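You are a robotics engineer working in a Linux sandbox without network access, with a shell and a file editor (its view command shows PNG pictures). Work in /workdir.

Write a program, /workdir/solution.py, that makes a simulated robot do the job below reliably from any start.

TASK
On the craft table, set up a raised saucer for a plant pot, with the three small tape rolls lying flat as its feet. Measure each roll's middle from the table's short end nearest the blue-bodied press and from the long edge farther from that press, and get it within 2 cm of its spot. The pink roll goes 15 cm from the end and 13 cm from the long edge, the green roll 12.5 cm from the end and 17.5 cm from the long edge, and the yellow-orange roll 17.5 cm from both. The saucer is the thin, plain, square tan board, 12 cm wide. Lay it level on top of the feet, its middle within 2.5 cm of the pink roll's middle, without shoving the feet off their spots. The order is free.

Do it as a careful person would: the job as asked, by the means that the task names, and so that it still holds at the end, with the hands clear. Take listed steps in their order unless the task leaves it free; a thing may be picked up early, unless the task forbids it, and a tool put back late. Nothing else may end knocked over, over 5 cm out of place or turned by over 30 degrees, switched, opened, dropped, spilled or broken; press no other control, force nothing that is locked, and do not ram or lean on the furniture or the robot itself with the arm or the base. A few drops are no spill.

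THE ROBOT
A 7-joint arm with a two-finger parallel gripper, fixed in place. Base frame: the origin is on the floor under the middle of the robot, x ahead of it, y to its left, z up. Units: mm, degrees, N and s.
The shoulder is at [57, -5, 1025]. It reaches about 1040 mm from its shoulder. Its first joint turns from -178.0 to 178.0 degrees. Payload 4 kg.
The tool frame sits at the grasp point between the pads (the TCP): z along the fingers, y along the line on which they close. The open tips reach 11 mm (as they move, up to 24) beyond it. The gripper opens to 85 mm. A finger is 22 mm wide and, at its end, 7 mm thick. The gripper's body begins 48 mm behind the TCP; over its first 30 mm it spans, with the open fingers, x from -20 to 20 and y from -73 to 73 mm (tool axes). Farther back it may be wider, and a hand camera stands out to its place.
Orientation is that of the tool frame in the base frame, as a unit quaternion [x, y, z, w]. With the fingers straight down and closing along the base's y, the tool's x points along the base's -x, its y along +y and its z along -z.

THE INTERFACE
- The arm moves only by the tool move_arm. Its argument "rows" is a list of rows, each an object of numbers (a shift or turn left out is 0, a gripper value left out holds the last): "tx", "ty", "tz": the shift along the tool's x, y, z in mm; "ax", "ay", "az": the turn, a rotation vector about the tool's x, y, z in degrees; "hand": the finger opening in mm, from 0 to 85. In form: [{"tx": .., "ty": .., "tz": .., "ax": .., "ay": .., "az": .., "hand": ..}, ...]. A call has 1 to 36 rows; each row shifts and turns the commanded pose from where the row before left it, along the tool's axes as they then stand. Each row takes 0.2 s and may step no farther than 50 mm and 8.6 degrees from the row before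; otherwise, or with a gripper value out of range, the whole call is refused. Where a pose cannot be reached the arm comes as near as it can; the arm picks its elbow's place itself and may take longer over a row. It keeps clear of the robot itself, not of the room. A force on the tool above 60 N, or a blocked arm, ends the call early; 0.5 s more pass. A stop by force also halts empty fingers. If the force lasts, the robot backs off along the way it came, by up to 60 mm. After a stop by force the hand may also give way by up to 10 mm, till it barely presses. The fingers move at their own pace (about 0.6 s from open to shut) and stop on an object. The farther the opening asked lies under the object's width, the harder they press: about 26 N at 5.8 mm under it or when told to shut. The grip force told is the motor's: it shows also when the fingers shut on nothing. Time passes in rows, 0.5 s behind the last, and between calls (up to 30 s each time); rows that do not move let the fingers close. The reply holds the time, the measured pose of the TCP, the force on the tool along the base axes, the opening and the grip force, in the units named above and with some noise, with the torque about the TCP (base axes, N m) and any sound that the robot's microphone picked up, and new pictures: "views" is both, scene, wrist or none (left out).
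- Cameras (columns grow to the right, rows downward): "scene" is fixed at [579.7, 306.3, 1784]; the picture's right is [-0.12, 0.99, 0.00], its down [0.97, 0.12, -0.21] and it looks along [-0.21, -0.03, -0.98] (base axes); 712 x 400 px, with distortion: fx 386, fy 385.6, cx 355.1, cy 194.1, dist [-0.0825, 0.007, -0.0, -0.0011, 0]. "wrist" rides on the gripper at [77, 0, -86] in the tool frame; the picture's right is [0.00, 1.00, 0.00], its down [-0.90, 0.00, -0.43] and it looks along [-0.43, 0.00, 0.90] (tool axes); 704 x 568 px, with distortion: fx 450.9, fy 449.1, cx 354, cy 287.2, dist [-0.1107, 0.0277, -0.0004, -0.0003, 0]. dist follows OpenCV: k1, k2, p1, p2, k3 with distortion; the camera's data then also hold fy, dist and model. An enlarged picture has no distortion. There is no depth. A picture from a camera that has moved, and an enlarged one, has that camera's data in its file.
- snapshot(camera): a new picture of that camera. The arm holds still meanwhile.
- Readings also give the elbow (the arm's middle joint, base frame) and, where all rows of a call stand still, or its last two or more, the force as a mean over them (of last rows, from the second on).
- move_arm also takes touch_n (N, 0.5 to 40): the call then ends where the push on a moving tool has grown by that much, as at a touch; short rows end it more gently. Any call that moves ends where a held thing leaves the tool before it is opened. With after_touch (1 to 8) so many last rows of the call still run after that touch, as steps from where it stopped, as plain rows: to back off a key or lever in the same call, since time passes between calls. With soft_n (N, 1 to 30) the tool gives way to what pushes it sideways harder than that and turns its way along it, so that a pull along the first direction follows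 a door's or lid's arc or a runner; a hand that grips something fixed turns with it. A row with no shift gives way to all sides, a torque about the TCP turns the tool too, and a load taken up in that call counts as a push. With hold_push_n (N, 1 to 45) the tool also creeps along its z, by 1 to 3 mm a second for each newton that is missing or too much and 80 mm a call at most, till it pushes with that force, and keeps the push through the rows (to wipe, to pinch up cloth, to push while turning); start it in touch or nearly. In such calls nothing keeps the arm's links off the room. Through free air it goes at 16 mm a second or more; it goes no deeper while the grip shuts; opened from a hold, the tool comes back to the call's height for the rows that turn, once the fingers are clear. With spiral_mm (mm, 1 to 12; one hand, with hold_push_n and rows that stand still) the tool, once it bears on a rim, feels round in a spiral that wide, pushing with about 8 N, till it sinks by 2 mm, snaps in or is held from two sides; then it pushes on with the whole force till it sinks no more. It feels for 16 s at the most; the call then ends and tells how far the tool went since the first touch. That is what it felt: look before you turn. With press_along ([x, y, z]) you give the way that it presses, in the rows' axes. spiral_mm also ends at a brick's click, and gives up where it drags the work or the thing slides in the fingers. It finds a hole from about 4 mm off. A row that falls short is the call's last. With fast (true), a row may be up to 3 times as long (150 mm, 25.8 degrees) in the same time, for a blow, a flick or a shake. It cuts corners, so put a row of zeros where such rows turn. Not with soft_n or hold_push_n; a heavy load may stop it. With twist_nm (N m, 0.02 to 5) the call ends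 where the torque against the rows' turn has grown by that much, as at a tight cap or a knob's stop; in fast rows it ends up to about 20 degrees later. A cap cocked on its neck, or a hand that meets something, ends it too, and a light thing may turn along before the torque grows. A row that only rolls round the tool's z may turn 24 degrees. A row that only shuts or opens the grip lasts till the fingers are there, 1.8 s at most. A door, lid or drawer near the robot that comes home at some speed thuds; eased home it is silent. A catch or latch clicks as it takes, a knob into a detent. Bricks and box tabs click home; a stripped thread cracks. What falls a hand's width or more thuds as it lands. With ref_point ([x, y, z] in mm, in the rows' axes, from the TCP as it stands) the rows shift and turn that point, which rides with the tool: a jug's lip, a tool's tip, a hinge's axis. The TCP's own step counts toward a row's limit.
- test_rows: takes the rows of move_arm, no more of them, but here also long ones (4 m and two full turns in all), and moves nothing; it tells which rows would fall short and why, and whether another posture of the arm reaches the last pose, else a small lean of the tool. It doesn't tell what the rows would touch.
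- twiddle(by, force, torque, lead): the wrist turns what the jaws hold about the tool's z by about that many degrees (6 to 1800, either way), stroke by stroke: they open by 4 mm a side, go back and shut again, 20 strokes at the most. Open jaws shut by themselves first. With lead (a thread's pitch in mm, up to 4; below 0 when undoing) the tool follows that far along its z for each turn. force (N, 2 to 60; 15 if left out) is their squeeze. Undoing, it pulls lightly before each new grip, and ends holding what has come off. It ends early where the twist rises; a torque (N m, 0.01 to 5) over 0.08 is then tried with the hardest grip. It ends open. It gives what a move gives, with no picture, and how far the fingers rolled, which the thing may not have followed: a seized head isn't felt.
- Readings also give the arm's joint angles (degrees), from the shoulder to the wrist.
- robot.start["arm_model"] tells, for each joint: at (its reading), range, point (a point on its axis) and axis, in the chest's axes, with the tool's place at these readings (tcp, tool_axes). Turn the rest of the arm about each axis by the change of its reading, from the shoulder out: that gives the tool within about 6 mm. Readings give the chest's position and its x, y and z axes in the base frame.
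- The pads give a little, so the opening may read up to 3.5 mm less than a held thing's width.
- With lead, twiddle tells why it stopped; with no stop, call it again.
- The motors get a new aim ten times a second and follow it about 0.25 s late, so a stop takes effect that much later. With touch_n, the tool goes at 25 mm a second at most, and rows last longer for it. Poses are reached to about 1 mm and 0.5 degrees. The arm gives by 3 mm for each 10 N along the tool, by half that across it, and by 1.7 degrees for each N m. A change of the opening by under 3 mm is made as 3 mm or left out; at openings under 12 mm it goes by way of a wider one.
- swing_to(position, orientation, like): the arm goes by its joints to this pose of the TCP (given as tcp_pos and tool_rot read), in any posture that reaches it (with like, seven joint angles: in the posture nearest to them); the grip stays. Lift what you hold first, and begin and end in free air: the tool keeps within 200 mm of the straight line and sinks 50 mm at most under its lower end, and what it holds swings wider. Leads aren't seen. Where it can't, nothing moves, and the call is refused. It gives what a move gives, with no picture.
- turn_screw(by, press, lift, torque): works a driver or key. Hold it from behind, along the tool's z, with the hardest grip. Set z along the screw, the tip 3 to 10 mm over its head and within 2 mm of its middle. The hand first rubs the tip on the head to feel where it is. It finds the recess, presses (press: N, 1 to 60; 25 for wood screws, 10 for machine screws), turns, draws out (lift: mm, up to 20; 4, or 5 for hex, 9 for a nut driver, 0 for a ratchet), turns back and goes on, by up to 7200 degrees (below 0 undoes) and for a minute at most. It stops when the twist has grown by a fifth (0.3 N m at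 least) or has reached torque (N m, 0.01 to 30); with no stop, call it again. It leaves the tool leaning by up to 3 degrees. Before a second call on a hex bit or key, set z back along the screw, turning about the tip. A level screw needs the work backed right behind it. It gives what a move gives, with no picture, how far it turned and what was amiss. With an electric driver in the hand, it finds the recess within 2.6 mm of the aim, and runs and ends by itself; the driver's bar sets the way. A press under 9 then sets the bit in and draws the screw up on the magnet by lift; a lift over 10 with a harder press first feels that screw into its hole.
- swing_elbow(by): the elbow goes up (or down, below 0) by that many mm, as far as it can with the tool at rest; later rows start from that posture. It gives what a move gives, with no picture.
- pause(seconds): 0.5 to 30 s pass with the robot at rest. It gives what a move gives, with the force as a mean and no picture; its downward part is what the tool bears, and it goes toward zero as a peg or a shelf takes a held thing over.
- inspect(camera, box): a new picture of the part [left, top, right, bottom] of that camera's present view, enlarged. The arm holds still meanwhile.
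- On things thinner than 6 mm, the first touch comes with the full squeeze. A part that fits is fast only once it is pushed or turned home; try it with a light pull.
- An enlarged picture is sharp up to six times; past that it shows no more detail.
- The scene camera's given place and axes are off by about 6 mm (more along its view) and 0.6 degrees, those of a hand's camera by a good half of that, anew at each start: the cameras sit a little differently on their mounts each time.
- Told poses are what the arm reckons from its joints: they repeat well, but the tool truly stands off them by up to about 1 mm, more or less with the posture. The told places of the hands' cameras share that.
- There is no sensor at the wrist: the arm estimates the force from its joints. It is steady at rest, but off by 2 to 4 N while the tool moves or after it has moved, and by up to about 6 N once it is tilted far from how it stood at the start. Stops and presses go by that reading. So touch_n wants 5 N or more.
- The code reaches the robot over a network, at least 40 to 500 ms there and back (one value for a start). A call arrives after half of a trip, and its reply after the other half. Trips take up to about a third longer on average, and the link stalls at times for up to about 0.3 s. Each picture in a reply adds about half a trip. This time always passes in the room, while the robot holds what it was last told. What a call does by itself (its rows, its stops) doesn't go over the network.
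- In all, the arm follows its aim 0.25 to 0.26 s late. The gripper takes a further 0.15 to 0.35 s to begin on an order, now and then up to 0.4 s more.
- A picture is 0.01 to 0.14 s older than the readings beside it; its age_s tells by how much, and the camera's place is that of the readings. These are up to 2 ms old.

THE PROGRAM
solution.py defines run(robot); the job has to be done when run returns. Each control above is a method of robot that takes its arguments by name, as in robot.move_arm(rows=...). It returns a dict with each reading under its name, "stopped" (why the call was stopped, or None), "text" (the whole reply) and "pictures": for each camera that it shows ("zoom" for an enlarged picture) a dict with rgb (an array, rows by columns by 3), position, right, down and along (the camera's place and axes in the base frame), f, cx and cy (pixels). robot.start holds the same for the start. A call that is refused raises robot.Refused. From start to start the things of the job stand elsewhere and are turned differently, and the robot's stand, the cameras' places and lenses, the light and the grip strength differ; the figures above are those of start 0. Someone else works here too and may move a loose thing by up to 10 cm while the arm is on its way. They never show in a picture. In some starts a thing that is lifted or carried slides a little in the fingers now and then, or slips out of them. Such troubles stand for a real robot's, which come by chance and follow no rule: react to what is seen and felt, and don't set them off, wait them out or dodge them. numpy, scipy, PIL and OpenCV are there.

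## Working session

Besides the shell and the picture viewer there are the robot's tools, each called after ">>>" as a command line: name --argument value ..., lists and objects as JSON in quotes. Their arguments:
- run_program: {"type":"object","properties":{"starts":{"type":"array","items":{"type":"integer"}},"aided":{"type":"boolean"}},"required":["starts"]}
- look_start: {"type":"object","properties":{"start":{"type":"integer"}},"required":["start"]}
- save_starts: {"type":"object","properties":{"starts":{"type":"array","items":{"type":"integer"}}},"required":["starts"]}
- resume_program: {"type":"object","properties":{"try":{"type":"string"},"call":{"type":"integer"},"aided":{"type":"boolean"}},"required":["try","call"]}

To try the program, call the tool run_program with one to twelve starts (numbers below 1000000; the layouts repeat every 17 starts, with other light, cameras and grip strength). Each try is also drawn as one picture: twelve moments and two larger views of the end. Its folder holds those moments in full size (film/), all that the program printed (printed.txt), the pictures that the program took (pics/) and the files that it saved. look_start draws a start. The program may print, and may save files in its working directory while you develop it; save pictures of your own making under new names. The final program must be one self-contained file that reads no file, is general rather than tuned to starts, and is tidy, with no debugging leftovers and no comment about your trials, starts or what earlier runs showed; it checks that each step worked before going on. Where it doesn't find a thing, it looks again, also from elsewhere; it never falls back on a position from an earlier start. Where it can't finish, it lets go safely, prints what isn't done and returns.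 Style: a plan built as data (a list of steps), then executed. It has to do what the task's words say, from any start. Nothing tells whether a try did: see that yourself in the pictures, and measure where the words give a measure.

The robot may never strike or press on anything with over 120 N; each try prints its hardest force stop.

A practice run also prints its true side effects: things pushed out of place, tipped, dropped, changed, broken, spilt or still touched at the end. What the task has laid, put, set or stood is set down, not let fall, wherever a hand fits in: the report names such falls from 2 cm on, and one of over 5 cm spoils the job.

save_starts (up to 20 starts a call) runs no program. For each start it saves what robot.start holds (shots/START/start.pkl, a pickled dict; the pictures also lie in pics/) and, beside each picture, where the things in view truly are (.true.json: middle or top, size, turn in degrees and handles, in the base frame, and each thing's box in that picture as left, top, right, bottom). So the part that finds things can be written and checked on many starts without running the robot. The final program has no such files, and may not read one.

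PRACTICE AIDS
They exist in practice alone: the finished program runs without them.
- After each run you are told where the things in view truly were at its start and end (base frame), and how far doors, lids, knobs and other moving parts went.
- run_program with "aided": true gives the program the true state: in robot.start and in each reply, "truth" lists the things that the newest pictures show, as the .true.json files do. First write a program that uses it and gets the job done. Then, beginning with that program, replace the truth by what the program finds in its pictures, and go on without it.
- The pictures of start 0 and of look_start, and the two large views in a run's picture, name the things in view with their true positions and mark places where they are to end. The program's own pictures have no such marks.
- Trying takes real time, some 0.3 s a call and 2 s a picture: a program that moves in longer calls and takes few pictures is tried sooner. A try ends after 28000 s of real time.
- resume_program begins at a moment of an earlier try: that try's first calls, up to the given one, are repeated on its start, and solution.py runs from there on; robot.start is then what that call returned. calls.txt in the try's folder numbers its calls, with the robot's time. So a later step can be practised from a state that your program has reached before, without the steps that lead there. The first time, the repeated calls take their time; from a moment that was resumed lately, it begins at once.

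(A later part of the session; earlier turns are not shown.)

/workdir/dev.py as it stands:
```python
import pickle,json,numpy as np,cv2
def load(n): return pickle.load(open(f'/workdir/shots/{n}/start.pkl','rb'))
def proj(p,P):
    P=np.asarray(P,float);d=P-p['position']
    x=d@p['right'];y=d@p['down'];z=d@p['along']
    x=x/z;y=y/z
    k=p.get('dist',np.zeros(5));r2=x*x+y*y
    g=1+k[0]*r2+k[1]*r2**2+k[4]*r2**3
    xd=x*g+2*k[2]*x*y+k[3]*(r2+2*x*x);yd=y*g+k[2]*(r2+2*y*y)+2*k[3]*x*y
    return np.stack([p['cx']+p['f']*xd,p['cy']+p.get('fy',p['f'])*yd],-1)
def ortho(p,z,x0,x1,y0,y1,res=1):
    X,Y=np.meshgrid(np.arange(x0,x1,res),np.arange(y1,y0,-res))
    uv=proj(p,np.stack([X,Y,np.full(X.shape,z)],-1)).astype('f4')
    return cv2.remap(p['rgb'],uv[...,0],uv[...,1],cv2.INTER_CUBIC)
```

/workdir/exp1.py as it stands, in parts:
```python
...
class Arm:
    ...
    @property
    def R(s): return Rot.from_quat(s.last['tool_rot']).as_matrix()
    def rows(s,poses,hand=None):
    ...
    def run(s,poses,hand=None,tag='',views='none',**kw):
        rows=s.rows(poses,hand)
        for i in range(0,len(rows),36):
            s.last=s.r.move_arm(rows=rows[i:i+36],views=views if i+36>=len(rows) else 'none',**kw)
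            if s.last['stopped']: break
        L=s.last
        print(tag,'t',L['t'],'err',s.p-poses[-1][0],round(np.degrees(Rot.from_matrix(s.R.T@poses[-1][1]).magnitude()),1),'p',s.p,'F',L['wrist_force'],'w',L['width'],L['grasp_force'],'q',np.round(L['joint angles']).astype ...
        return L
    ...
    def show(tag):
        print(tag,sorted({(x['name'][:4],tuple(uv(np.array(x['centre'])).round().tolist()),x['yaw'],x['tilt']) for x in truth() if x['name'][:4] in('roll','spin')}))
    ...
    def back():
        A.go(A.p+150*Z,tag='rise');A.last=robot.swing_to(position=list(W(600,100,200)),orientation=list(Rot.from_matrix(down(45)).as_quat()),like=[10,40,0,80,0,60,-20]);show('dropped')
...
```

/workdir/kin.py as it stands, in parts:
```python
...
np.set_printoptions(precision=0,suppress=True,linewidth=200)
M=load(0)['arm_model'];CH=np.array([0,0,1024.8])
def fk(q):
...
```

```bash
cd /workdir; cat >> dev.py <<'E'
ALL=list(range(17))+list(range(100,140))
U0=np.array([1,-1,0])/2**.5;V0=np.array([1,1,0])/2**.5
CORNER={0:(42,587),1:(78,551),2:(78,622),3:(78,552),6:(42,516),7:(78,622),8:(78,481),10:(78,481),11:(42,587),12:(78,552),13:(42,587),14:(78,622),15:(113,516),16:(113,516),9:(78,552),4:(42,516),5:(42,587)}
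def truth(n,cam): return json.load(open(f'/workdir/shots/{n}/pics/000_{cam}.true.json'))['things']
E
cat > col.py <<'E'
from dev import *
np.set_printoptions(precision=2,suppress=True,linewidth=200)
S={}
for n in ALL:
    s=load(n)
    for cam in ('wrist','scene'):
        p=s['pictures'][cam];im=p['rgb'].astype('f4')
        mn=im.min(2);t,_=cv2.threshold(mn.astype('u1'),0,255,cv2.THRESH_OTSU)
        white=np.median(im[mn>t],axis=0)
        S.setdefault(cam+' white',[]).append(np.r_[white,t,(im.max(2)[mn>t]>253).mean()])
        T=truth(n,'scene');rolls=[x for x in T if x['name'].startswith('roll')]
        items=[(nm,r,17,775) for nm,r in zip(('pink','green','yellow'),rolls)] if len(rolls)==3 else []
        items+=[('board',x,35,763) for x in T if x['name']=='spine board']
        for nm,x,r,z in items:
            c=np.array(x['centre']);a=np.arange(24)/24*2*np.pi
            P=np.c_[c[0]+r*np.cos(a),c[1]+r*np.sin(a),np.full(24,z)]
            uv=proj(p,P)
            if cam=='scene' or (uv<0).any() or (uv[:,0]>700).any() or (uv[:,1]>345).any() and ((uv[:,0]<215).any() or (uv[:,0]>495).any() or (uv[:,1]>540).any()): continue
            px=im[uv[:,1].round().astype(int),uv[:,0].round().astype(int)]
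            px=px[np.argsort(px.sum(1))[12:]]
            c=np.median(px,axis=0)/white
            hsv=cv2.cvtColor(c.astype('f4')[None,None],cv2.COLOR_RGB2HSV)[0,0]
            S.setdefault(nm,[]).append(np.r_[c,hsv])
for k,v in S.items():
    v=np.array(v);print(k,len(v));print('  min',v.min(0),'\n  med',np.median(v,0),'\n  max',v.max(0))
print(sorted({(round(load(n)['pictures']['wrist']['f']),load(n)['pictures']['wrist']['rgb'].shape) for n in ALL}))
print(sorted({tuple(np.round(np.array(load(n)['pictures']['wrist']['position'])-load(n)['tcp_pos'])) for n in ALL}))
for n in (100,117,134): print(n,[(x['name'][:5],x.get('centre') or x.get('top')) for x in truth(n,'scene')][:5],load(n)['tcp_pos'],load(n)['pictures']['scene']['position'])
from PIL import Image
w=[(np.median(load(n)['pictures']['wrist']['rgb'].max(2)[load(n)['pictures']['wrist']['rgb'].min(2)>110]),n) for n in ALL];w.sort()
sel=[n for _,n in w[:4]+w[-4:]];print(sel)
W=Image.new('RGB',(352*4,284*2))
for i,n in enumerate(sel): W.paste(Image.fromarray(load(n)['pictures']['wrist']['rgb']).resize((352,284)),((i%4)*352,(i//4)*284))
W.save('pics/a.png')
E
python3 col.py
```

```text
wrist white 57
  min [153. 152. 145.  89.   0.] 
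  med [197. 189. 178. 113.   0.] 
  max [255.   253.   233.   149.     0.92]
yellow 29
  min [ 0.93  0.74  0.38 33.78  0.03  0.93] 
  med [ 1.04  0.84  0.44 39.02  0.56  1.04] 
  max [  1.15   0.96   0.96 357.82   0.64   1.15]
board 14
  min [ 0.84  0.69  0.45 34.93  0.44  0.84] 
  med [ 0.9   0.73  0.48 36.25  0.46  0.9 ] 
  max [ 0.92  0.75  0.5  37.1   0.47  0.92]
scene white 57
  min [156. 152. 145.  95.   0.] 
  med [189. 187. 179. 120.   0.] 
  max [240.  234.  225.  157.    0.3]
pink 21
  min [  0.94   0.69   0.72 324.26   0.01   0.94] 
  med [  1.08   0.8    0.85 349.69   0.28   1.08] 
  max [  1.14   1.02   1.03 352.66   0.32   1.14]
green 32
  min [ 0.59  0.7   0.55 15.08  0.01  0.7 ] 
  med [  0.68   0.85   0.72 134.19   0.2    0.85] 
  max [  1.03   1.03   1.04 230.57   0.26   1.04]
[(451, (568, 704, 3))]
[(np.float64(-79.0), np.float64(-0.0), np.float64(86.0)), (np.float64(-79.0), np.float64(1.0), np.float64(86.0)), (np.float64(-78.0), np.float64(-1.0), np.float64(87.0)), (np.float64(-78.0), np.float64(-0.0), np.float64(87.0)), (np.float64(-78.0), np.float64(0.0), np.float64(88.0)), (np.float64(-78.0), np.float64(1.0), np.float64(87.0)), (np.float64(-77.0), np.float64(-1.0), np.float64(87.0)), (np.float64(-77.0), np.float64(-1.0), np.float64(88.0)), (np.float64(-77.0), np.float64(0.0), np.float64(87.0)), (np.float64(-77.0), np.float64(1.0), np.float64(87.0)), (np.float64(-76.0), np.float64(-1.0), np.float64(86.0)), (np.float64(-76.0), np.float64(-1.0), np.float64(87.0)), (np.float64(-76.0), np.float64(-1.0), np.float64(88.0)), (np.float64(-76.0), np.float64(0.0), np.float64(87.0)), (np.float64(-76.0), np.float64(-0.0), np.float64(88.0)), (np.float64(-76.0), np.float64(1.0), np.float64(87.0))]
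100 [('roll ', [428.0, 275.0, 767.0]), ('roll ', [537.0, 415.0, 767.0]), ('roll ', [491.0, 200.0, 767.0]), ('spine', [674.0, 21.0, 761.0]), ('pocke', [544.0, 601.0, 767.0])] [331.5, 301.3, 961.9] [ 700.5  369.  1736.4]
117 [('roll ', [429.0, 274.0, 767.0]), ('craft', [1011.0, 198.0, 760.0]), ('roll ', [537.0, 414.0, 767.0]), ('roll ', [491.0, 199.0, 767.0]), ('spine', [674.0, 21.0, 761.0])] [231.2, 385.2, 998.0] [ 514.6   56.7 1770.2]
134 [('roll ', [428.0, 275.0, 767.0]), ('craft', [1011.0, 198.0, 760.0]), ('roll ', [537.0, 415.0, 767.0]), ('roll ', [491.0, 200.0, 767.0]), ('spine', [674.0, 21.0, 761.0])] [197.0, 418.7, 1058.6] [ 471.    87.8 1778. ]
[127, 139, 133, 15, 9, 109, 117, 122]
```

View /workdir/pics/a.png

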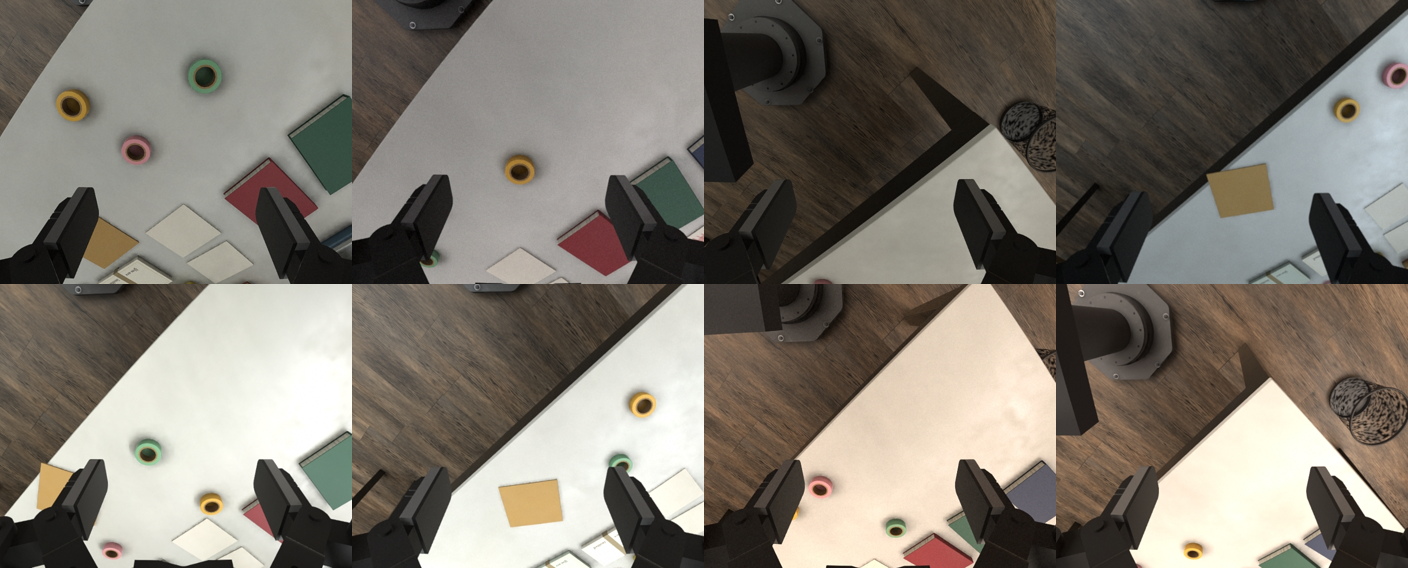

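```bash
cd /workdir; cat > main.py <<'E'
"""Set up a raised saucer: three tape rolls as feet, the square board on top.

The wrist camera measures the table's corner, and every place is then given in
the table's frame: u from the short end, v from the long edge, h above the top
(mm). The rolls are picked from above. The board is wider than the jaws, so it
is slid over the table's edge and pinched by its faces. It is laid far side
first; the lower finger then lets the near side down and draws back.
"""
from collections import namedtuple
from functools import partial

import cv2
import numpy as np
from scipy.optimize import least_squares
from scipy.spatial.transform import Rotation

# The job.
SPOTS = {"green": np.array([125.0, 175.0]),
         "yellow": np.array([175.0, 175.0]),
         "pink": np.array([150.0, 130.0])}
SAUCER_SPOT = SPOTS["pink"] + [0.0, 8.0]    # a little toward the other two feet
FOOT_TOLERANCE = 4.5                        # leaves room for the next foot
COVERED_FOOT_TOLERANCE = 16.0
SAUCER_TOLERANCE = 11.0

# The things. Colours are hue, saturation and value ranges with the table as white.
ROLL_RADIUS, CORE_RADIUS, ROLL_HEIGHT = 21.0, 14.5, 15.0
BOARD_HALF, BOARD_THICKNESS = 60.0, 3.0
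USUAL_TABLE_HEIGHT = 750.0
COLOURS = {"green": ((90, 175), (0.09, 0.55), (0.50, 2.0)),
           "yellow": ((24, 56), (0.33, 0.85), (0.65, 2.0)),
           "pink": ((320, 375), (0.13, 0.50), (0.60, 2.0)),
           "board": ((24, 52), (0.27, 0.62), (0.66, 2.0)),
           "press": ((190, 220), (0.15, 0.60), (0.25, 1.1)),
           "table": ((0, 360), (0.00, 0.16), (0.72, 2.0))}

# The robot.
UP = np.array([0.0, 0.0, 1.0])
WRIST_TO_TCP, WRIST_REACH = 310.0, 705.0
FINGER_HALF_WIDTH, FINGER_THICKNESS = 11.0, 8.0
FINGER_HORIZON = 0.08       # the fingers show below this slope in the wrist picture
SAFE_HEIGHT = 110.0

# How the board is handled.
EDGE_STOP = 27.0            # its middle stays this far inside the edge
PINCH_ASIDE = 360.0         # along the edge from the shoulder: room for a level hand
PINCH_DEPTH = 22.0
LAY_HEADING = 52.0          # the far side comes down on the green foot
CARRY_PITCH = 15.0          # keeps the knuckles off the table
RELEASE_PITCH = 36.0

MAX_ACTIONS = 45

Step = namedtuple("Step", "title done act")
Board = namedtuple("Board", "middle height turn slope")


class Setback(Exception):
    """An action did not work out; the plan goes on from what is seen then."""


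# ------------------------------------------------------------------ geometry

def distance(a, b):
    return float(np.linalg.norm(np.subtract(a, b)))


def compass(heading):
    """Unit vector (u, v) of a heading: 0 is across the table, 90 toward its end."""
    return np.array([-np.sin(np.radians(heading)), np.cos(np.radians(heading))])


def heading_of(vector):
    return float(np.degrees(np.arctan2(-vector[0], vector[1])))


def tip_reach(opening):
    """How far the fingertips stand out beyond the TCP at this opening."""
    return np.sqrt(57.5 ** 2 - (opening / 2 - 5.7) ** 2) - 33.0


def tip_depth(opening, lean):
    """How far the lowest corner of a leaning finger lies under the TCP."""
    lean = np.radians(lean)
    return tip_reach(opening) * np.cos(lean) + FINGER_HALF_WIDTH * np.sin(lean)


def finger_room(middle, heading, opening, obstacles):
    """Least distance from two fingers set down astride middle to any obstacle point."""
    if not len(obstacles):
        return np.inf
    offset = obstacles - middle
    ahead = np.abs(offset @ compass(heading)) - FINGER_HALF_WIDTH
    aside = np.abs(offset @ compass(heading + 90)) - opening / 2 - FINGER_THICKNESS
    return float(np.hypot(np.maximum(ahead, 0), np.maximum(aside, 0)).min())


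class Table:
    """The table's frame, and the tool orientations that are given in it."""

    def __init__(self, origin, along, across):
        self.origin = np.asarray(origin, float)
        self.axes = np.column_stack([along, across, UP])

    def at(self, place, height=0.0):
        return self.origin + self.axes @ np.append(place, height)

    def local(self, points):
        return (np.asarray(points) - self.origin) @ self.axes

    def direction(self, heading):
        return self.axes[:, :2] @ compass(heading)

    def from_above(self, heading, lean=0.0):
        """Fingers down and leaning toward the heading; they close across it."""
        ahead, lean = self.direction(heading), np.radians(lean)
        x = np.cos(lean) * ahead + np.sin(lean) * UP
        z = np.sin(lean) * ahead - np.cos(lean) * UP
        return np.column_stack([x, np.cross(z, x), z])

    def from_side(self, heading, pitch=0.0):
        """Fingers along the heading and pitched down, one above the other."""
        ahead, pitch = self.direction(heading), np.radians(pitch)
        y = np.sin(pitch) * ahead + np.cos(pitch) * UP
        z = np.cos(pitch) * ahead - np.sin(pitch) * UP
        return np.column_stack([np.cross(y, z), y, z])

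    def adjusted(self, change):
        """The frame shifted by change[:3] and turned by change[3] (radians)."""
        axes = Rotation.from_rotvec(change[3] * UP).as_matrix() @ self.axes
        return Table(self.origin + change[:3], axes[:, 0], axes[:, 1])


# ---------------------------------------------------------------- perception

def hsv_of(rgb):
    return cv2.cvtColor(np.ascontiguousarray(rgb, np.float32), cv2.COLOR_RGB2HSV)


def has_colour(hsv, name):
    (hue0, hue1), (sat0, sat1), (val0, val1) = COLOURS[name]
    return (((hsv[..., 0] - hue0) % 360 <= hue1 - hue0)
            & (hsv[..., 1] >= sat0) & (hsv[..., 1] <= sat1)
            & (hsv[..., 2] >= val0) & (hsv[..., 2] <= val1))


def blobs(mask, least_area):
    """The outer outlines of a mask's patches, largest first."""
    mask = cv2.morphologyEx(mask.astype(np.uint8), cv2.MORPH_OPEN, np.ones((5, 5), np.uint8))
    outlines = cv2.findContours(mask, cv2.RETR_EXTERNAL, cv2.CHAIN_APPROX_NONE)[0]
    outlines = sorted(outlines, key=cv2.contourArea, reverse=True)
    return [o[:, 0] for o in outlines if cv2.contourArea(o) >= least_area]


def meet_height(eye, rays, height):
    return eye + rays * ((height - eye[2]) / rays[:, 2])[:, None]


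class View:
    """A wrist picture, balanced so that the table is white, with its camera."""

    def __init__(self, picture, mount):
        self.told_eye = np.array(picture["position"], float)
        self.told_axes = np.column_stack([picture[k] for k in ("right", "down", "along")])
        self.eye, self.axes = self.camera(mount)
        self.matrix = np.array([[picture["f"], 0, picture["cx"]],
                                [0, picture.get("fy", picture["f"]), picture["cy"]], [0, 0, 1]])
        self.dist = np.array(picture.get("dist", np.zeros(5)), float)
        rgb = np.ascontiguousarray(picture["rgb"][..., :3], np.uint8)
        bright = cv2.threshold(rgb.min(2), 0, 1, cv2.THRESH_OTSU)[1] > 0
        white = np.median(rgb[bright], axis=0) if bright.any() else 255.0
        self.rgb = cv2.GaussianBlur((rgb / white).astype(np.float32), (0, 0), 0.7)

    def camera(self, mount):
        """The camera's place and axes, given how it sits off its told mount."""
        turn = Rotation.from_rotvec(mount[3:]).as_matrix()
        return self.told_eye + self.told_axes @ mount[:3], self.told_axes @ turn

    def rays(self, pixels):
        flat = cv2.undistortPoints(np.array(pixels, float).reshape(-1, 1, 2), self.matrix, self.dist)
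        return np.column_stack([flat[:, 0], np.ones(len(flat))]) @ self.axes.T

    def plan(self, table, us, vs, height):
        """The plane at this height redrawn as rows us by columns vs.

        Also gives the mask of what is in the picture and clear of the fingers.
        """
        grid = np.stack(np.broadcast_arrays(us[:, None], vs[None, :], height), -1)
        seen = (table.origin + grid @ table.axes.T - self.eye) @ self.axes
        depth = np.maximum(seen[..., 2], 1e-3)
        x, y = np.clip(seen[..., 0] / depth, -2, 2), np.clip(seen[..., 1] / depth, -2, 2)
        k1, k2, p1, p2, k3 = self.dist
        r2 = x * x + y * y
        bend = 1 + r2 * (k1 + r2 * (k2 + r2 * k3))
        cols = self.matrix[0, 2] + self.matrix[0, 0] * (x * bend + 2 * p1 * x * y + p2 * (r2 + 2 * x * x))
        rows = self.matrix[1, 2] + self.matrix[1, 1] * (y * bend + 2 * p2 * x * y + p1 * (r2 + 2 * y * y))
        image = cv2.remap(self.rgb, cols.astype(np.float32), rows.astype(np.float32), cv2.INTER_LINEAR)
        clear = (cols > 2) & (cols < self.rgb.shape[1] - 3) & (rows > 2) & (y < FINGER_HORIZON)
        return image, clear


def find_near_edge(view):
    """A first table frame on the edge that faces the robot, or None."""
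    patches = blobs(has_colour(hsv_of(view.rgb), "table"), 8000)
    if not patches:
        return None
    pixels = patches[0]
    rays = view.rays(pixels)
    rim = ((pixels > 2).all(1) & (pixels[:, 0] < view.rgb.shape[1] - 3)
           & ((rays @ view.axes)[:, 1] < FINGER_HORIZON) & (rays[:, 2] < -0.2))
    outline = meet_height(view.eye, rays[rays[:, 2] < -0.2], USUAL_TABLE_HEIGHT)[:, :2]
    points = meet_height(view.eye, rays[rim], USUAL_TABLE_HEIGHT)[:, :2]
    best = np.zeros((0, 2))
    for a, b in zip(points[::5], points[50::5]):
        normal = np.array([a[1] - b[1], b[0] - a[0]]) / max(distance(a, b), 1e-6)
        normal *= np.sign(normal @ a)
        on_line = points[np.abs((points - a) @ normal) < 2.5]
        if len(on_line) > len(best) and ((outline - a) @ normal > -15).mean() > 0.95:
            best = on_line
    if len(best) < 120:
        return None
    middle = best.mean(0)
    across = np.linalg.svd(best - middle, full_matrices=False)[2][1]
    across = np.append(across * np.sign(across @ middle), 0.0)
    foot = across * (across[:2] @ middle) + USUAL_TABLE_HEIGHT * UP
    return Table(foot, np.cross(across, UP), across)


def find_press(view, table):
    """Where the blue-bodied press stands (u, v), or None."""
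    patches = blobs(has_colour(hsv_of(view.rgb), "press"), 900)
    if not patches:
        return None
    ray = view.rays(patches[0].mean(0))
    return table.local(meet_height(view.eye, ray, table.origin[2] + 60))[0, :2]


def table_spans(view, table):
    """Places u along the near edge where this view shows table, and where floor."""
    us = np.arange(-1500.0, 1500.0, 4.0)
    image, clear = view.plan(table, us, np.arange(50.0, 220.0, 4.0), 0.0)
    seen = clear.sum(1) >= 25
    share = (has_colour(hsv_of(image), "table") & clear).sum(1) / np.maximum(clear.sum(1), 1)
    dark = ((image[..., 2] < 0.62) & (image[..., 0] < 0.75) & clear).sum(1) / np.maximum(clear.sum(1), 1)
    return us[seen & (share > 0.5)], us[seen & (dark > 0.9)]


def edge_rays(view, table, axis, window):
    """Camera-frame rays to points on the table's end (axis 0) or long edge (axis 1)."""
    across, along = np.arange(-window, window, 0.5), np.arange(window + 10.0, 1200.0, 5.0)
    if axis == 0:
        image, clear = view.plan(table, across, along, 0.0)
        image, clear = image.swapaxes(0, 1), clear.T
    else:
        image, clear = view.plan(table, along, across, 0.0)
    points = []
    for place, profile in zip(along[clear.all(1)], image[clear.all(1)].min(2)):
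        i = 16 + int(np.argmax(profile[20:-12] - profile[12:-20]))
        floor, top = profile[i - 16:i - 8].mean(), profile[i + 8:i + 16].mean()
        if top > 0.75 and floor < top - 0.25:
            bright = ((profile[i - 8:i + 8] - floor) / (top - floor)).sum()
            edge = across[i + 8] - 0.5 * (bright + 0.5)
            points.append(table.at((edge, place) if axis == 0 else (place, edge)))
    rays = (np.reshape(points, (-1, 3)) - view.eye) @ view.axes
    return rays / np.linalg.norm(rays, axis=1, keepdims=True)


def fit_corner(views, table, mount, window, height_doubt):
    """Fit the table's frame and the camera's true mount to the edges in the views."""
    sightings = []
    for view in views:
        view.eye, view.axes = view.camera(mount)
        sightings += [(view, axis, edge_rays(view, table, axis, window)) for axis in (0, 1)]
    if min(sum(len(rays) for _, a, rays in sightings if a == axis) for axis in (0, 1)) < 15:
        raise Setback("too little of the table's edges is in view")

    def misses(x):
        frame, out = table.adjusted(x[6:]), []
        for view, axis, rays in sightings:
            eye, axes = view.camera(x[:6])
            points = meet_height(eye, rays @ axes.T, frame.origin[2])
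            out.append(frame.local(points)[:, axis] * 400 / np.linalg.norm(points - eye, axis=1))
        return np.concatenate(out)

    def cost(x):
        miss = misses(x)
        return np.concatenate([miss / np.sqrt(1 + np.abs(miss)), x[:3] / 4, x[3:6] / 0.007,
                               [x[8] / height_doubt]])

    x = least_squares(cost, np.append(mount, np.zeros(4)), x_scale="jac").x
    if np.median(np.abs(misses(x))) > 1.5:
        raise Setback("the table's edges do not fit a corner")
    return table.adjusted(x[6:]), x[:6]


def ring_kernel(inner, outer):
    radius = np.hypot(*np.mgrid[-24:25, -24:25])
    ring = np.clip(radius - inner + 0.5, 0, 1) * np.clip(outer - radius + 0.5, 0, 1)
    return (ring / ring.sum()).astype(np.float32)


def find_rolls(view, table, near, extent):
    """The middles of the rolls that lie flat: coloured rings round a dark core."""
    us, vs = (np.arange(c - extent, c + extent, 1.0) for c in near)
    image, _ = view.plan(table, us, vs, ROLL_HEIGHT)
    hsv = hsv_of(image)
    face = ring_kernel(CORE_RADIUS + 1, ROLL_RADIUS - 2)
    value = np.ascontiguousarray(hsv[..., 2])
    rim, core = (cv2.filter2D(value, -1, k) for k in (face, ring_kernel(0, CORE_RADIUS - 1)))
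    found = {}
    for name in SPOTS:
        share = cv2.filter2D(has_colour(hsv, name).astype(np.float32), -1, face)
        score = np.where((share > 0.7) & (core < 0.7 * rim), share + rim - core, 0)
        i, j = np.unravel_index(np.argmax(score), score.shape)
        if score[i, j] > 0:
            found[name] = np.array([us[i], vs[j]])
    return found


def find_board(view, table, near, extent):
    """The board's pose, from a square fitted to a tan outline, or None."""
    step = extent / 400
    us, vs = (np.arange(c - extent, c + extent, step) for c in near)
    image, clear = view.plan(table, us, vs, BOARD_THICKNESS)
    inner = cv2.erode(clear.astype(np.uint8), np.ones((7, 7), np.uint8), borderValue=0) > 0
    eye = table.local(view.eye)
    for outline in blobs(has_colour(hsv_of(image), "board") & clear, 8000 / step ** 2):
        points = np.column_stack([us[outline[:, 1]], vs[outline[:, 0]]])
        middle, _, turn = cv2.minAreaRect(points.astype(np.float32))
        points = points[inner[outline[:, 1], outline[:, 0]]][::3]
        rays = np.column_stack([points, np.full(len(points), BOARD_THICKNESS)]) - eye

        def on_board(x):
            axes = (Rotation.from_rotvec([-x[5], x[4], 0.0]).inv()
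                    * Rotation.from_rotvec(x[3] * UP)).as_matrix()
            flat = meet_height((eye - x[:3]) @ axes, rays @ axes, 0.0)
            return flat[:, :2]

        def misses(x):
            return np.abs(on_board(x)).max(1) - BOARD_HALF + step / 2

        start = [*middle, BOARD_THICKNESS, np.radians(turn), 0.0, 0.0]
        x = least_squares(lambda x: np.append(misses(x), x[4:] * 10), start,
                          loss="cauchy", f_scale=1.0, x_scale="jac").x
        hits = on_board(x)[np.abs(misses(x)) < 1.8]
        sectors = np.unique(np.floor(np.degrees(np.arctan2(hits[:, 1], hits[:, 0])) / 10))
        if len(sectors) >= 28 and -10 < x[2] < 45:
            return Board(x[:2], x[2], (np.degrees(x[3]) + 45) % 90 - 45, x[4:])
    return None


def find_clutter(view, table, middle):
    """Points on whatever lies on the table close round the roll at middle."""
    us, vs = (np.arange(c - 70, c + 70, 1.0) for c in middle)
    image, clear = view.plan(table, us, vs, ROLL_HEIGHT / 2)
    hsv = hsv_of(image)
    steep = np.hypot(*np.gradient(cv2.GaussianBlur(hsv[..., 2], (0, 0), 1.0))) > 0.028
    clear = cv2.erode(clear.astype(np.uint8), np.ones((9, 9), np.uint8)) > 0
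    i, j = np.nonzero(clear & (steep | (hsv[..., 1] > 0.22) | (hsv[..., 2] < 0.45)))
    points = np.column_stack([us[i], vs[j]])
    return points[(np.linalg.norm(points - middle, axis=1) > ROLL_RADIUS + 9) & (points[:, 1] > 5)]


# ----------------------------------------------------------------------- arm

class Arm:
    """Moves given as poses in the base frame."""

    def __init__(self, robot):
        self.robot = robot
        self.reading = robot.start
        self.holding = False
        chest = np.array(robot.start["chest position"], float)
        self.shoulder = chest + robot.start["arm_model"]["point"][1]
        camera = robot.start["pictures"]["wrist"]
        self.camera_place = (camera["position"] - self.position) @ self.rotation
        self.camera_along = camera["along"] @ self.rotation
        self.camera_down = camera["down"] @ self.rotation

    @property
    def position(self):
        return np.array(self.reading["tcp_pos"], float)

    @property
    def rotation(self):
        return Rotation.from_quat(self.reading["tool_rot"]).as_matrix()

    @property
    def opening(self):
        return self.reading["width"]

    def reaches(self, position, rotation):
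        return distance(position - WRIST_TO_TCP * rotation[:, 2], self.shoulder) <= WRIST_REACH

    def follow(self, poses, hand=None, **options):
        """One row for each pose. Returns why the arm stopped early, or None."""
        rows, (position, rotation) = [], (self.position, self.rotation)
        for next_position, next_rotation in poses:
            shift = (next_position - position) @ rotation
            turn = Rotation.from_matrix(rotation.T @ next_rotation).as_rotvec(degrees=True)
            rows.append(dict(zip(("tx", "ty", "tz", "ax", "ay", "az"), map(float, [*shift, *turn]))))
            position, rotation = next_position, next_rotation
        if hand is not None:
            rows[0]["hand"] = float(hand)
        for first in range(0, len(rows), 36):
            self.reading = self.robot.move_arm(rows=rows[first:first + 36], views="none", **options)
            if self.reading["stopped"]:
                return self.reading["stopped"]
        return None

    def line(self, position, rotation, speed, turn_speed=40.0):
        """Poses 0.2 s apart on the straight way to a pose (mm and degrees a second)."""
        start, frame = self.position, self.rotation
        turn = Rotation.from_matrix(frame.T @ rotation).as_rotvec()
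        seconds = max(distance(position, start) / speed, np.degrees(np.linalg.norm(turn)) / turn_speed)
        count = max(1, int(np.ceil(seconds / 0.2)))
        return [(start + (position - start) * s, frame @ Rotation.from_rotvec(turn * s).as_matrix())
                for s in np.arange(1, count + 1) / count]

    def move(self, position, rotation=None, speed=200.0, turn_speed=40.0, hand=None):
        """A straight move through free air that has to arrive."""
        rotation = self.rotation if rotation is None else rotation
        for _ in range(3):
            stopped = self.follow(self.line(position, rotation, speed, turn_speed), hand)
            if stopped and (self.holding or "left the tool" not in stopped):
                raise Setback(stopped)
            if not stopped and distance(self.position, position) < 4:
                return
        raise Setback("the arm cannot reach a pose")

    def feel(self, position, speed, force=7.0):
        """A straight move that ends at a touch. Returns how far it fell short."""
        stopped = self.follow(self.line(position, self.rotation, speed), touch_n=force)
        if stopped and "as much as was asked" not in stopped:
            raise Setback(stopped)
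        return distance(self.position, position) if stopped else 0.0

    def swing(self, position, rotation, joints):
        """A wide move by the joints; joints are the second to seventh to be near."""
        wrist = position - WRIST_TO_TCP * rotation[:, 2] - self.shoulder
        like = [float(np.degrees(np.arctan2(wrist[1], wrist[0]))), *joints]
        try:
            self.reading = self.robot.swing_to(
                position=position.tolist(), like=like,
                orientation=Rotation.from_matrix(rotation).as_quat().tolist())
        except self.robot.Refused:
            self.move(position, rotation)
        if self.reading["stopped"] or distance(self.position, position) > 10:
            raise Setback(self.reading["stopped"] or "the arm cannot reach a pose")

    def grip(self, opening):
        stopped = self.follow([(self.position, self.rotation)] * 2, opening)
        if stopped and "left the tool" not in stopped:
            raise Setback(stopped)

    def picture(self):
        reply = self.robot.snapshot(camera="wrist")
        return reply["pictures"]["wrist"]


# ----------------------------------------------------------------------- job

class Job:
    """What is known of the table and its things, and the actions on them."""

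    def __init__(self, robot):
        self.arm = Arm(robot)
        self.mount = np.zeros(6)
        self.table = None
        self.measured = False
        self.rolls = {}
        self.board = None
        self.board_last_seen = None

    # What holds at present.

    @property
    def shoulder(self):
        return self.table.local(self.arm.shoulder)[:2]

    @property
    def pinch_place(self):
        return np.array([self.shoulder[0] + PINCH_ASIDE, EDGE_STOP])

    def board_level(self):
        return self.board is not None and np.linalg.norm(self.board.slope) < np.radians(4)

    def board_flat(self):
        return self.board_level() and self.board.height < BOARD_THICKNESS + ROLL_HEIGHT / 2

    def board_on_feet(self):
        return (self.board_level() and not self.board_flat()
                and distance(self.board.middle, SAUCER_SPOT) < BOARD_HALF
                and all(self.off_spot(name) < COVERED_FOOT_TOLERANCE for name in SPOTS))

    def off_spot(self, name):
        return distance(self.rolls[name], SPOTS[name]) if name in self.rolls else np.inf

    def spots_clear(self):
        return self.board_on_feet() or (
            self.board_flat() and distance(self.board.middle, SAUCER_SPOT) > 3 * BOARD_HALF)

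    def foot_set(self, name):
        return self.board_on_feet() or self.off_spot(name) <= FOOT_TOLERANCE

    def board_at_edge(self):
        if not self.board_flat():
            return self.board_on_feet()
        aside, inward = self.board.middle - self.pinch_place
        turn = np.radians(abs(self.board.turn))
        tips = (self.board.middle[1] - (BOARD_HALF - PINCH_DEPTH) * np.cos(turn)
                + FINGER_HALF_WIDTH * np.sin(turn))
        return abs(aside) < 30 and inward > -8 and tips < -4 and abs(self.board.turn) < 10

    def board_centred(self):
        return (self.board_on_feet() and distance(self.board.middle, SAUCER_SPOT) < SAUCER_TOLERANCE
                and distance(self.board.middle, self.rolls["pink"]) < 20)

    # Looking.

    def view(self):
        return View(self.arm.picture(), self.mount)

    def go_above(self, position, rotation, hand=None):
        """Bring the empty hand, fingers down, to a pose well clear of the table."""
        if self.arm.rotation[:, 1] @ rotation[:, 1] < -0.5 or abs(self.arm.rotation[2, 1]) > 0.5 \
                or abs(self.arm.reading["joint angles"][6]) > 130:
            self.arm.swing(position, rotation, (30, 0, 80, 0, 50, 0))
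        self.arm.move(position, rotation, hand=hand)

    def aim_camera(self, target, rotation, reach):
        """Look at a base point from this far, in the picture's part clear of the fingers."""
        ray = self.arm.camera_along - 0.23 * self.arm.camera_down
        position = target - rotation @ (self.arm.camera_place + reach * ray / np.linalg.norm(ray))
        self.go_above(position, rotation, hand=85)
        return self.view()

    def look_at(self, place, reach=300.0):
        """Look down on a place, and note the rolls and the board that show."""
        away = place - self.shoulder
        lean = np.clip((np.linalg.norm(away) - 480 + max(0.0, reach - 300) / 2) / 9, 0, 42)
        rotation = self.table.from_above(np.clip(heading_of(away), -60, 60), lean)
        view = self.aim_camera(self.table.at(place), rotation, reach)
        rolls = find_rolls(view, self.table, place, 0.7 * reach)
        board = find_board(view, self.table, place, 0.7 * reach)
        self.rolls.update(rolls)
        if board:
            self.board, self.board_last_seen = board, board.middle
        return view, {**rolls, **({"board": board.middle} if board else {})}

    def locate(self, name, guess):
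        """Find a thing, from farther and from elsewhere if need be, and look at it closely."""
        strip = [(np.array([u, v]), 450.0) for v in (150.0, 300.0)
                 for u in self.shoulder[0] + np.array([0.0, 280.0, -230.0, 500.0])]
        places = strip if guess is None else [(guess, 300.0), (guess, 450.0)] + strip
        for place, reach in places:
            try:
                view, seen = self.look_at(place, reach)
                if name in seen and (reach > 300 or distance(seen[name], place) > 45):
                    view, seen = self.look_at(seen[name])
            except Setback as setback:
                print(f"  no view from there: {setback}")
                continue
            if name in seen:
                return view
        raise Setback(f"the {name} {'roll ' * (name in SPOTS)}is not to be seen")

    def find_the_board(self):
        self.board = None
        self.locate("board", self.board_last_seen)

    # Measuring the table.

    def survey_view(self, aside, lean, rotation_heading=0.0):
        """A wide view of the strip along the near edge, from over the table."""
        rotation = self.table.from_above(rotation_heading, 25 + lean)
        eye = self.table.at((self.shoulder[0] + aside, 70 + 2 * lean), 480)
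        self.go_above(eye - rotation @ self.arm.camera_place, rotation, hand=85)
        return self.view()

    def find_edge(self):
        """Take a first frame from the table's edge that faces the robot."""
        self.table = find_near_edge(self.view())
        away = self.arm.position - self.arm.shoulder
        room = Table(self.arm.shoulder * [1, 1, 0], [1, 0, 0], [0, 1, 0])
        for turn in (0, -35, 35, -70, 70):
            if self.table is None:
                heading = heading_of(away) + turn
                rotation = room.from_above(heading, 25)
                self.arm.swing(room.at(380 * compass(heading), USUAL_TABLE_HEIGHT + 400), rotation,
                               (10, 0, 80, 0, 50, 0))
                self.table = find_near_edge(self.view())
        if self.table is None:
            raise Setback("the table is not to be seen")

    def find_corner(self):
        """Move the frame to the end nearest the press. Returns the wide views taken."""
        press = None
        for aside in (0.0, 250.0, -200.0):
            if press is None:
                press = find_press(self.survey_view(aside, 32), self.table)
        if press is None:
            raise Setback("the blue press is not to be seen")
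        if press[1] < 400:
            raise Setback("the long edge farther from the press is out of reach")
        views, top, floor = [], np.zeros(0), np.zeros(0)
        for aside in (300.0, -200.0, 480.0, -320.0):
            views.append(self.survey_view(aside, 0))
            top, floor = map(np.append, (top, floor), table_spans(views[-1], self.table))
            if len(views) < 2 or not len(top):
                continue
            side = 1 if press[0] - top.min() < top.max() - press[0] else -1
            end = top.min() if side > 0 else top.max()
            if np.sum((side * (end - floor) > 0) & (np.abs(end - floor) < 60)) >= 6:
                along, across, _ = self.table.axes.T
                self.table = Table(self.table.at((end, 0.0)), side * along, across)
                return views
        raise Setback("the table's end is not to be seen")

    def measure_table(self):
        """Find the corner; views from several sides also show how the camera sits."""
        self.find_edge()
        views = self.find_corner()
        self.table, self.mount = fit_corner(views, self.table, self.mount, 50, 10.0)
        for heading, place in ((60, (130, 50)), (0, (110, 50)), (-80, (50, 100))):
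            rotation = self.table.from_above(heading)
            views.append(self.aim_camera(self.table.at(place), rotation, 250))
        self.table, self.mount = fit_corner(views, self.table, self.mount, 25, 30.0)
        for view in views[:-3]:
            view.eye, view.axes = view.camera(self.mount)
            near = self.table.local(view.eye)[:2] + [0, 100]
            self.rolls.update(find_rolls(view, self.table, near, 400))
            board = find_board(view, self.table, near, 400)
            self.board_last_seen = board.middle if board else self.board_last_seen
        self.touch_table()
        self.table, self.mount = fit_corner(views, self.table, self.mount, 15, 0.1)
        self.measured = True

    def touch_table(self):
        """Feel the table's height with shut fingers, on a free place near the spots."""
        self.look_at(SAUCER_SPOT)
        place = self.free_place(SAUCER_SPOT, self.rolls.values())
        self.go_above(self.table.at(place, SAFE_HEIGHT), self.table.from_above(0), hand=0)
        self.arm.move(self.table.at(place, tip_reach(0) + 12), speed=100)
        if not self.arm.feel(self.table.at(place, tip_reach(0) - 12), speed=6, force=6):
            raise Setback("the table's top is not where it was seen")
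        self.table.origin[2] = self.arm.position[2] - tip_reach(0)
        self.arm.move(self.table.at(place, SAFE_HEIGHT))

    # The feet.

    def free_place(self, near, taken):
        """The place on the near strip closest to near that is well away from those taken."""
        places = [np.array([u, v]) for u in np.arange(90.0, 520.0, 20.0) for v in np.arange(70.0, 200.0, 20.0)]
        return min(places, key=lambda place: distance(place, near)
                   + 1000 * sum(distance(place, other) < 85 for other in taken))

    def outlines(self, but):
        """Points round the board and all rolls but one."""
        circle = np.array([compass(a) for a in range(0, 360, 10)])
        points = [middle + ROLL_RADIUS * circle for name, middle in self.rolls.items() if name != but]
        if self.board:
            square = np.array([compass(a + self.board.turn) for a in range(0, 360, 10)])
            points.append(self.board.middle + square * BOARD_HALF / np.abs(circle).max(1, keepdims=True))
        return np.reshape(points, (-1, 2))

    def best_grip(self, place, opening, obstacles, leans, near_heading):
        """The heading and lean within reach that leave the fingers most room."""
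        options = []
        for lean in leans:
            for heading in np.arange(-88.0, 89.0, 8.0):
                if self.arm.reaches(self.table.at(place, 60), self.table.from_above(heading, lean)):
                    room = min(finger_room(place, heading, opening, obstacles), 10.0)
                    options.append((room - lean / 6 - abs(heading - near_heading) / 60, heading, lean))
        if not options:
            raise Setback("the place is out of reach")
        return max(options)[1:]

    def way_round(self, start, goal, obstacles):
        """Waypoints of a short way on which a carried roll passes over bare table."""
        def cost(way):
            points = np.vstack([np.linspace(a, b, 20) for a, b in zip([start] + way, way)])
            length = sum(distance(a, b) for a, b in zip([start] + way, way))
            gap = np.linalg.norm(points[:, None] - obstacles, axis=2).min(1, initial=np.inf)
            risk = np.maximum(ROLL_RADIUS + 15 - gap, 0) + np.maximum(50 - points[:, 1], 0)
            return length * (1 + risk.mean() / 2) + 20 * len(way)

        us = np.arange(max(60.0, min(start[0], goal[0]) - 60), max(start[0], goal[0]) + 61, 30.0)
        vs = np.arange(60.0, max(start[1], goal[1]) + 61, 30.0)
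        return min([[goal]] + [[np.array([u, v]), goal] for u in us for v in vs], key=cost)

    def set_foot(self, name):
        """Put a roll on its spot; another roll that lies in the way goes aside first."""
        goal = SPOTS[name]
        for other, middle in self.rolls.items():
            if other != name and distance(middle, goal) < 2 * ROLL_RADIUS + 12 and not self.foot_set(other):
                taken = [*SPOTS.values(), *(m for n, m in self.rolls.items() if n != other)]
                name, goal = other, self.free_place(middle, taken)
                break
        view = self.locate(name, self.rolls.pop(name, None))
        if distance(self.rolls[name], goal) > FOOT_TOLERANCE:
            self.move_roll(name, goal, find_clutter(view, self.table, self.rolls[name]))
            self.locate(name, self.rolls.pop(name))

    def move_roll(self, name, goal, clutter):
        arm, table, start = self.arm, self.table, self.rolls[name]
        wide, snug = 2 * ROLL_RADIUS + 18, 2 * ROLL_RADIUS + 10
        others = self.outlines(but=name)
        heading, lean = self.best_grip(start, wide, np.vstack([clutter, others]), (0, 12, 22, 30), 0)
        end_heading, _ = self.best_grip(goal, snug, others, (lean,), heading)
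        low = tip_depth(2 * ROLL_RADIUS, lean) + 2.5
        high = low + ROLL_HEIGHT + 6
        behind = (low - ROLL_HEIGHT / 2) * np.tan(np.radians(lean))

        def pose(place, height, heading):
            return table.at(place - behind * compass(heading), height), table.from_above(heading, lean)

        self.go_above(*pose(start, high + 35, heading), hand=wide)
        arm.move(*pose(start, high, heading), speed=100)
        seen = find_rolls(self.view(), table, start, 120).get(name)
        if seen is None or distance(seen, start) > 6:
            self.rolls[name] = start if seen is None else seen
            raise Setback(f"the {name} roll is no longer under the hand")
        if arm.feel(pose(seen, low, heading)[0], speed=25) > 5:
            raise Setback("a finger met something beside the roll")
        arm.move(arm.position, speed=25) if False else None
        arm.grip(2 * ROLL_RADIUS - 14)
        if abs(arm.opening - 2 * ROLL_RADIUS) > 4:
            raise Setback(f"the fingers missed the {name} roll")

        way = self.way_round(start, goal, others)
        trail = [pose(seen, high, heading)]
        trail += [pose(place, high, end_heading if place is goal else (heading + end_heading) / 2) for place in way]
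        arm.holding = True
        try:
            self.carry(trail, pose(seen, low, heading)[0], least=2 * ROLL_RADIUS - 4, speed=120)
            if arm.feel(pose(goal, low, end_heading)[0], speed=20) > ROLL_HEIGHT - 4:
                self.carry(trail[::-1], None, least=2 * ROLL_RADIUS - 4, speed=120)
                arm.feel(pose(seen, low, heading)[0], speed=20)
                raise Setback("the roll met something over its spot")
        finally:
            arm.holding = False
            self.rolls[name] = table.local(arm.position)[:2] + behind * compass(end_heading)
            arm.grip(snug)
        self.withdraw()

    def carry(self, trail, taken_at, least, speed):
        """Take what is held along the poses; if the way is barred, put it back."""
        for done, pose in enumerate(trail):
            try:
                self.arm.move(*pose, speed=speed, turn_speed=25)
            except Setback:
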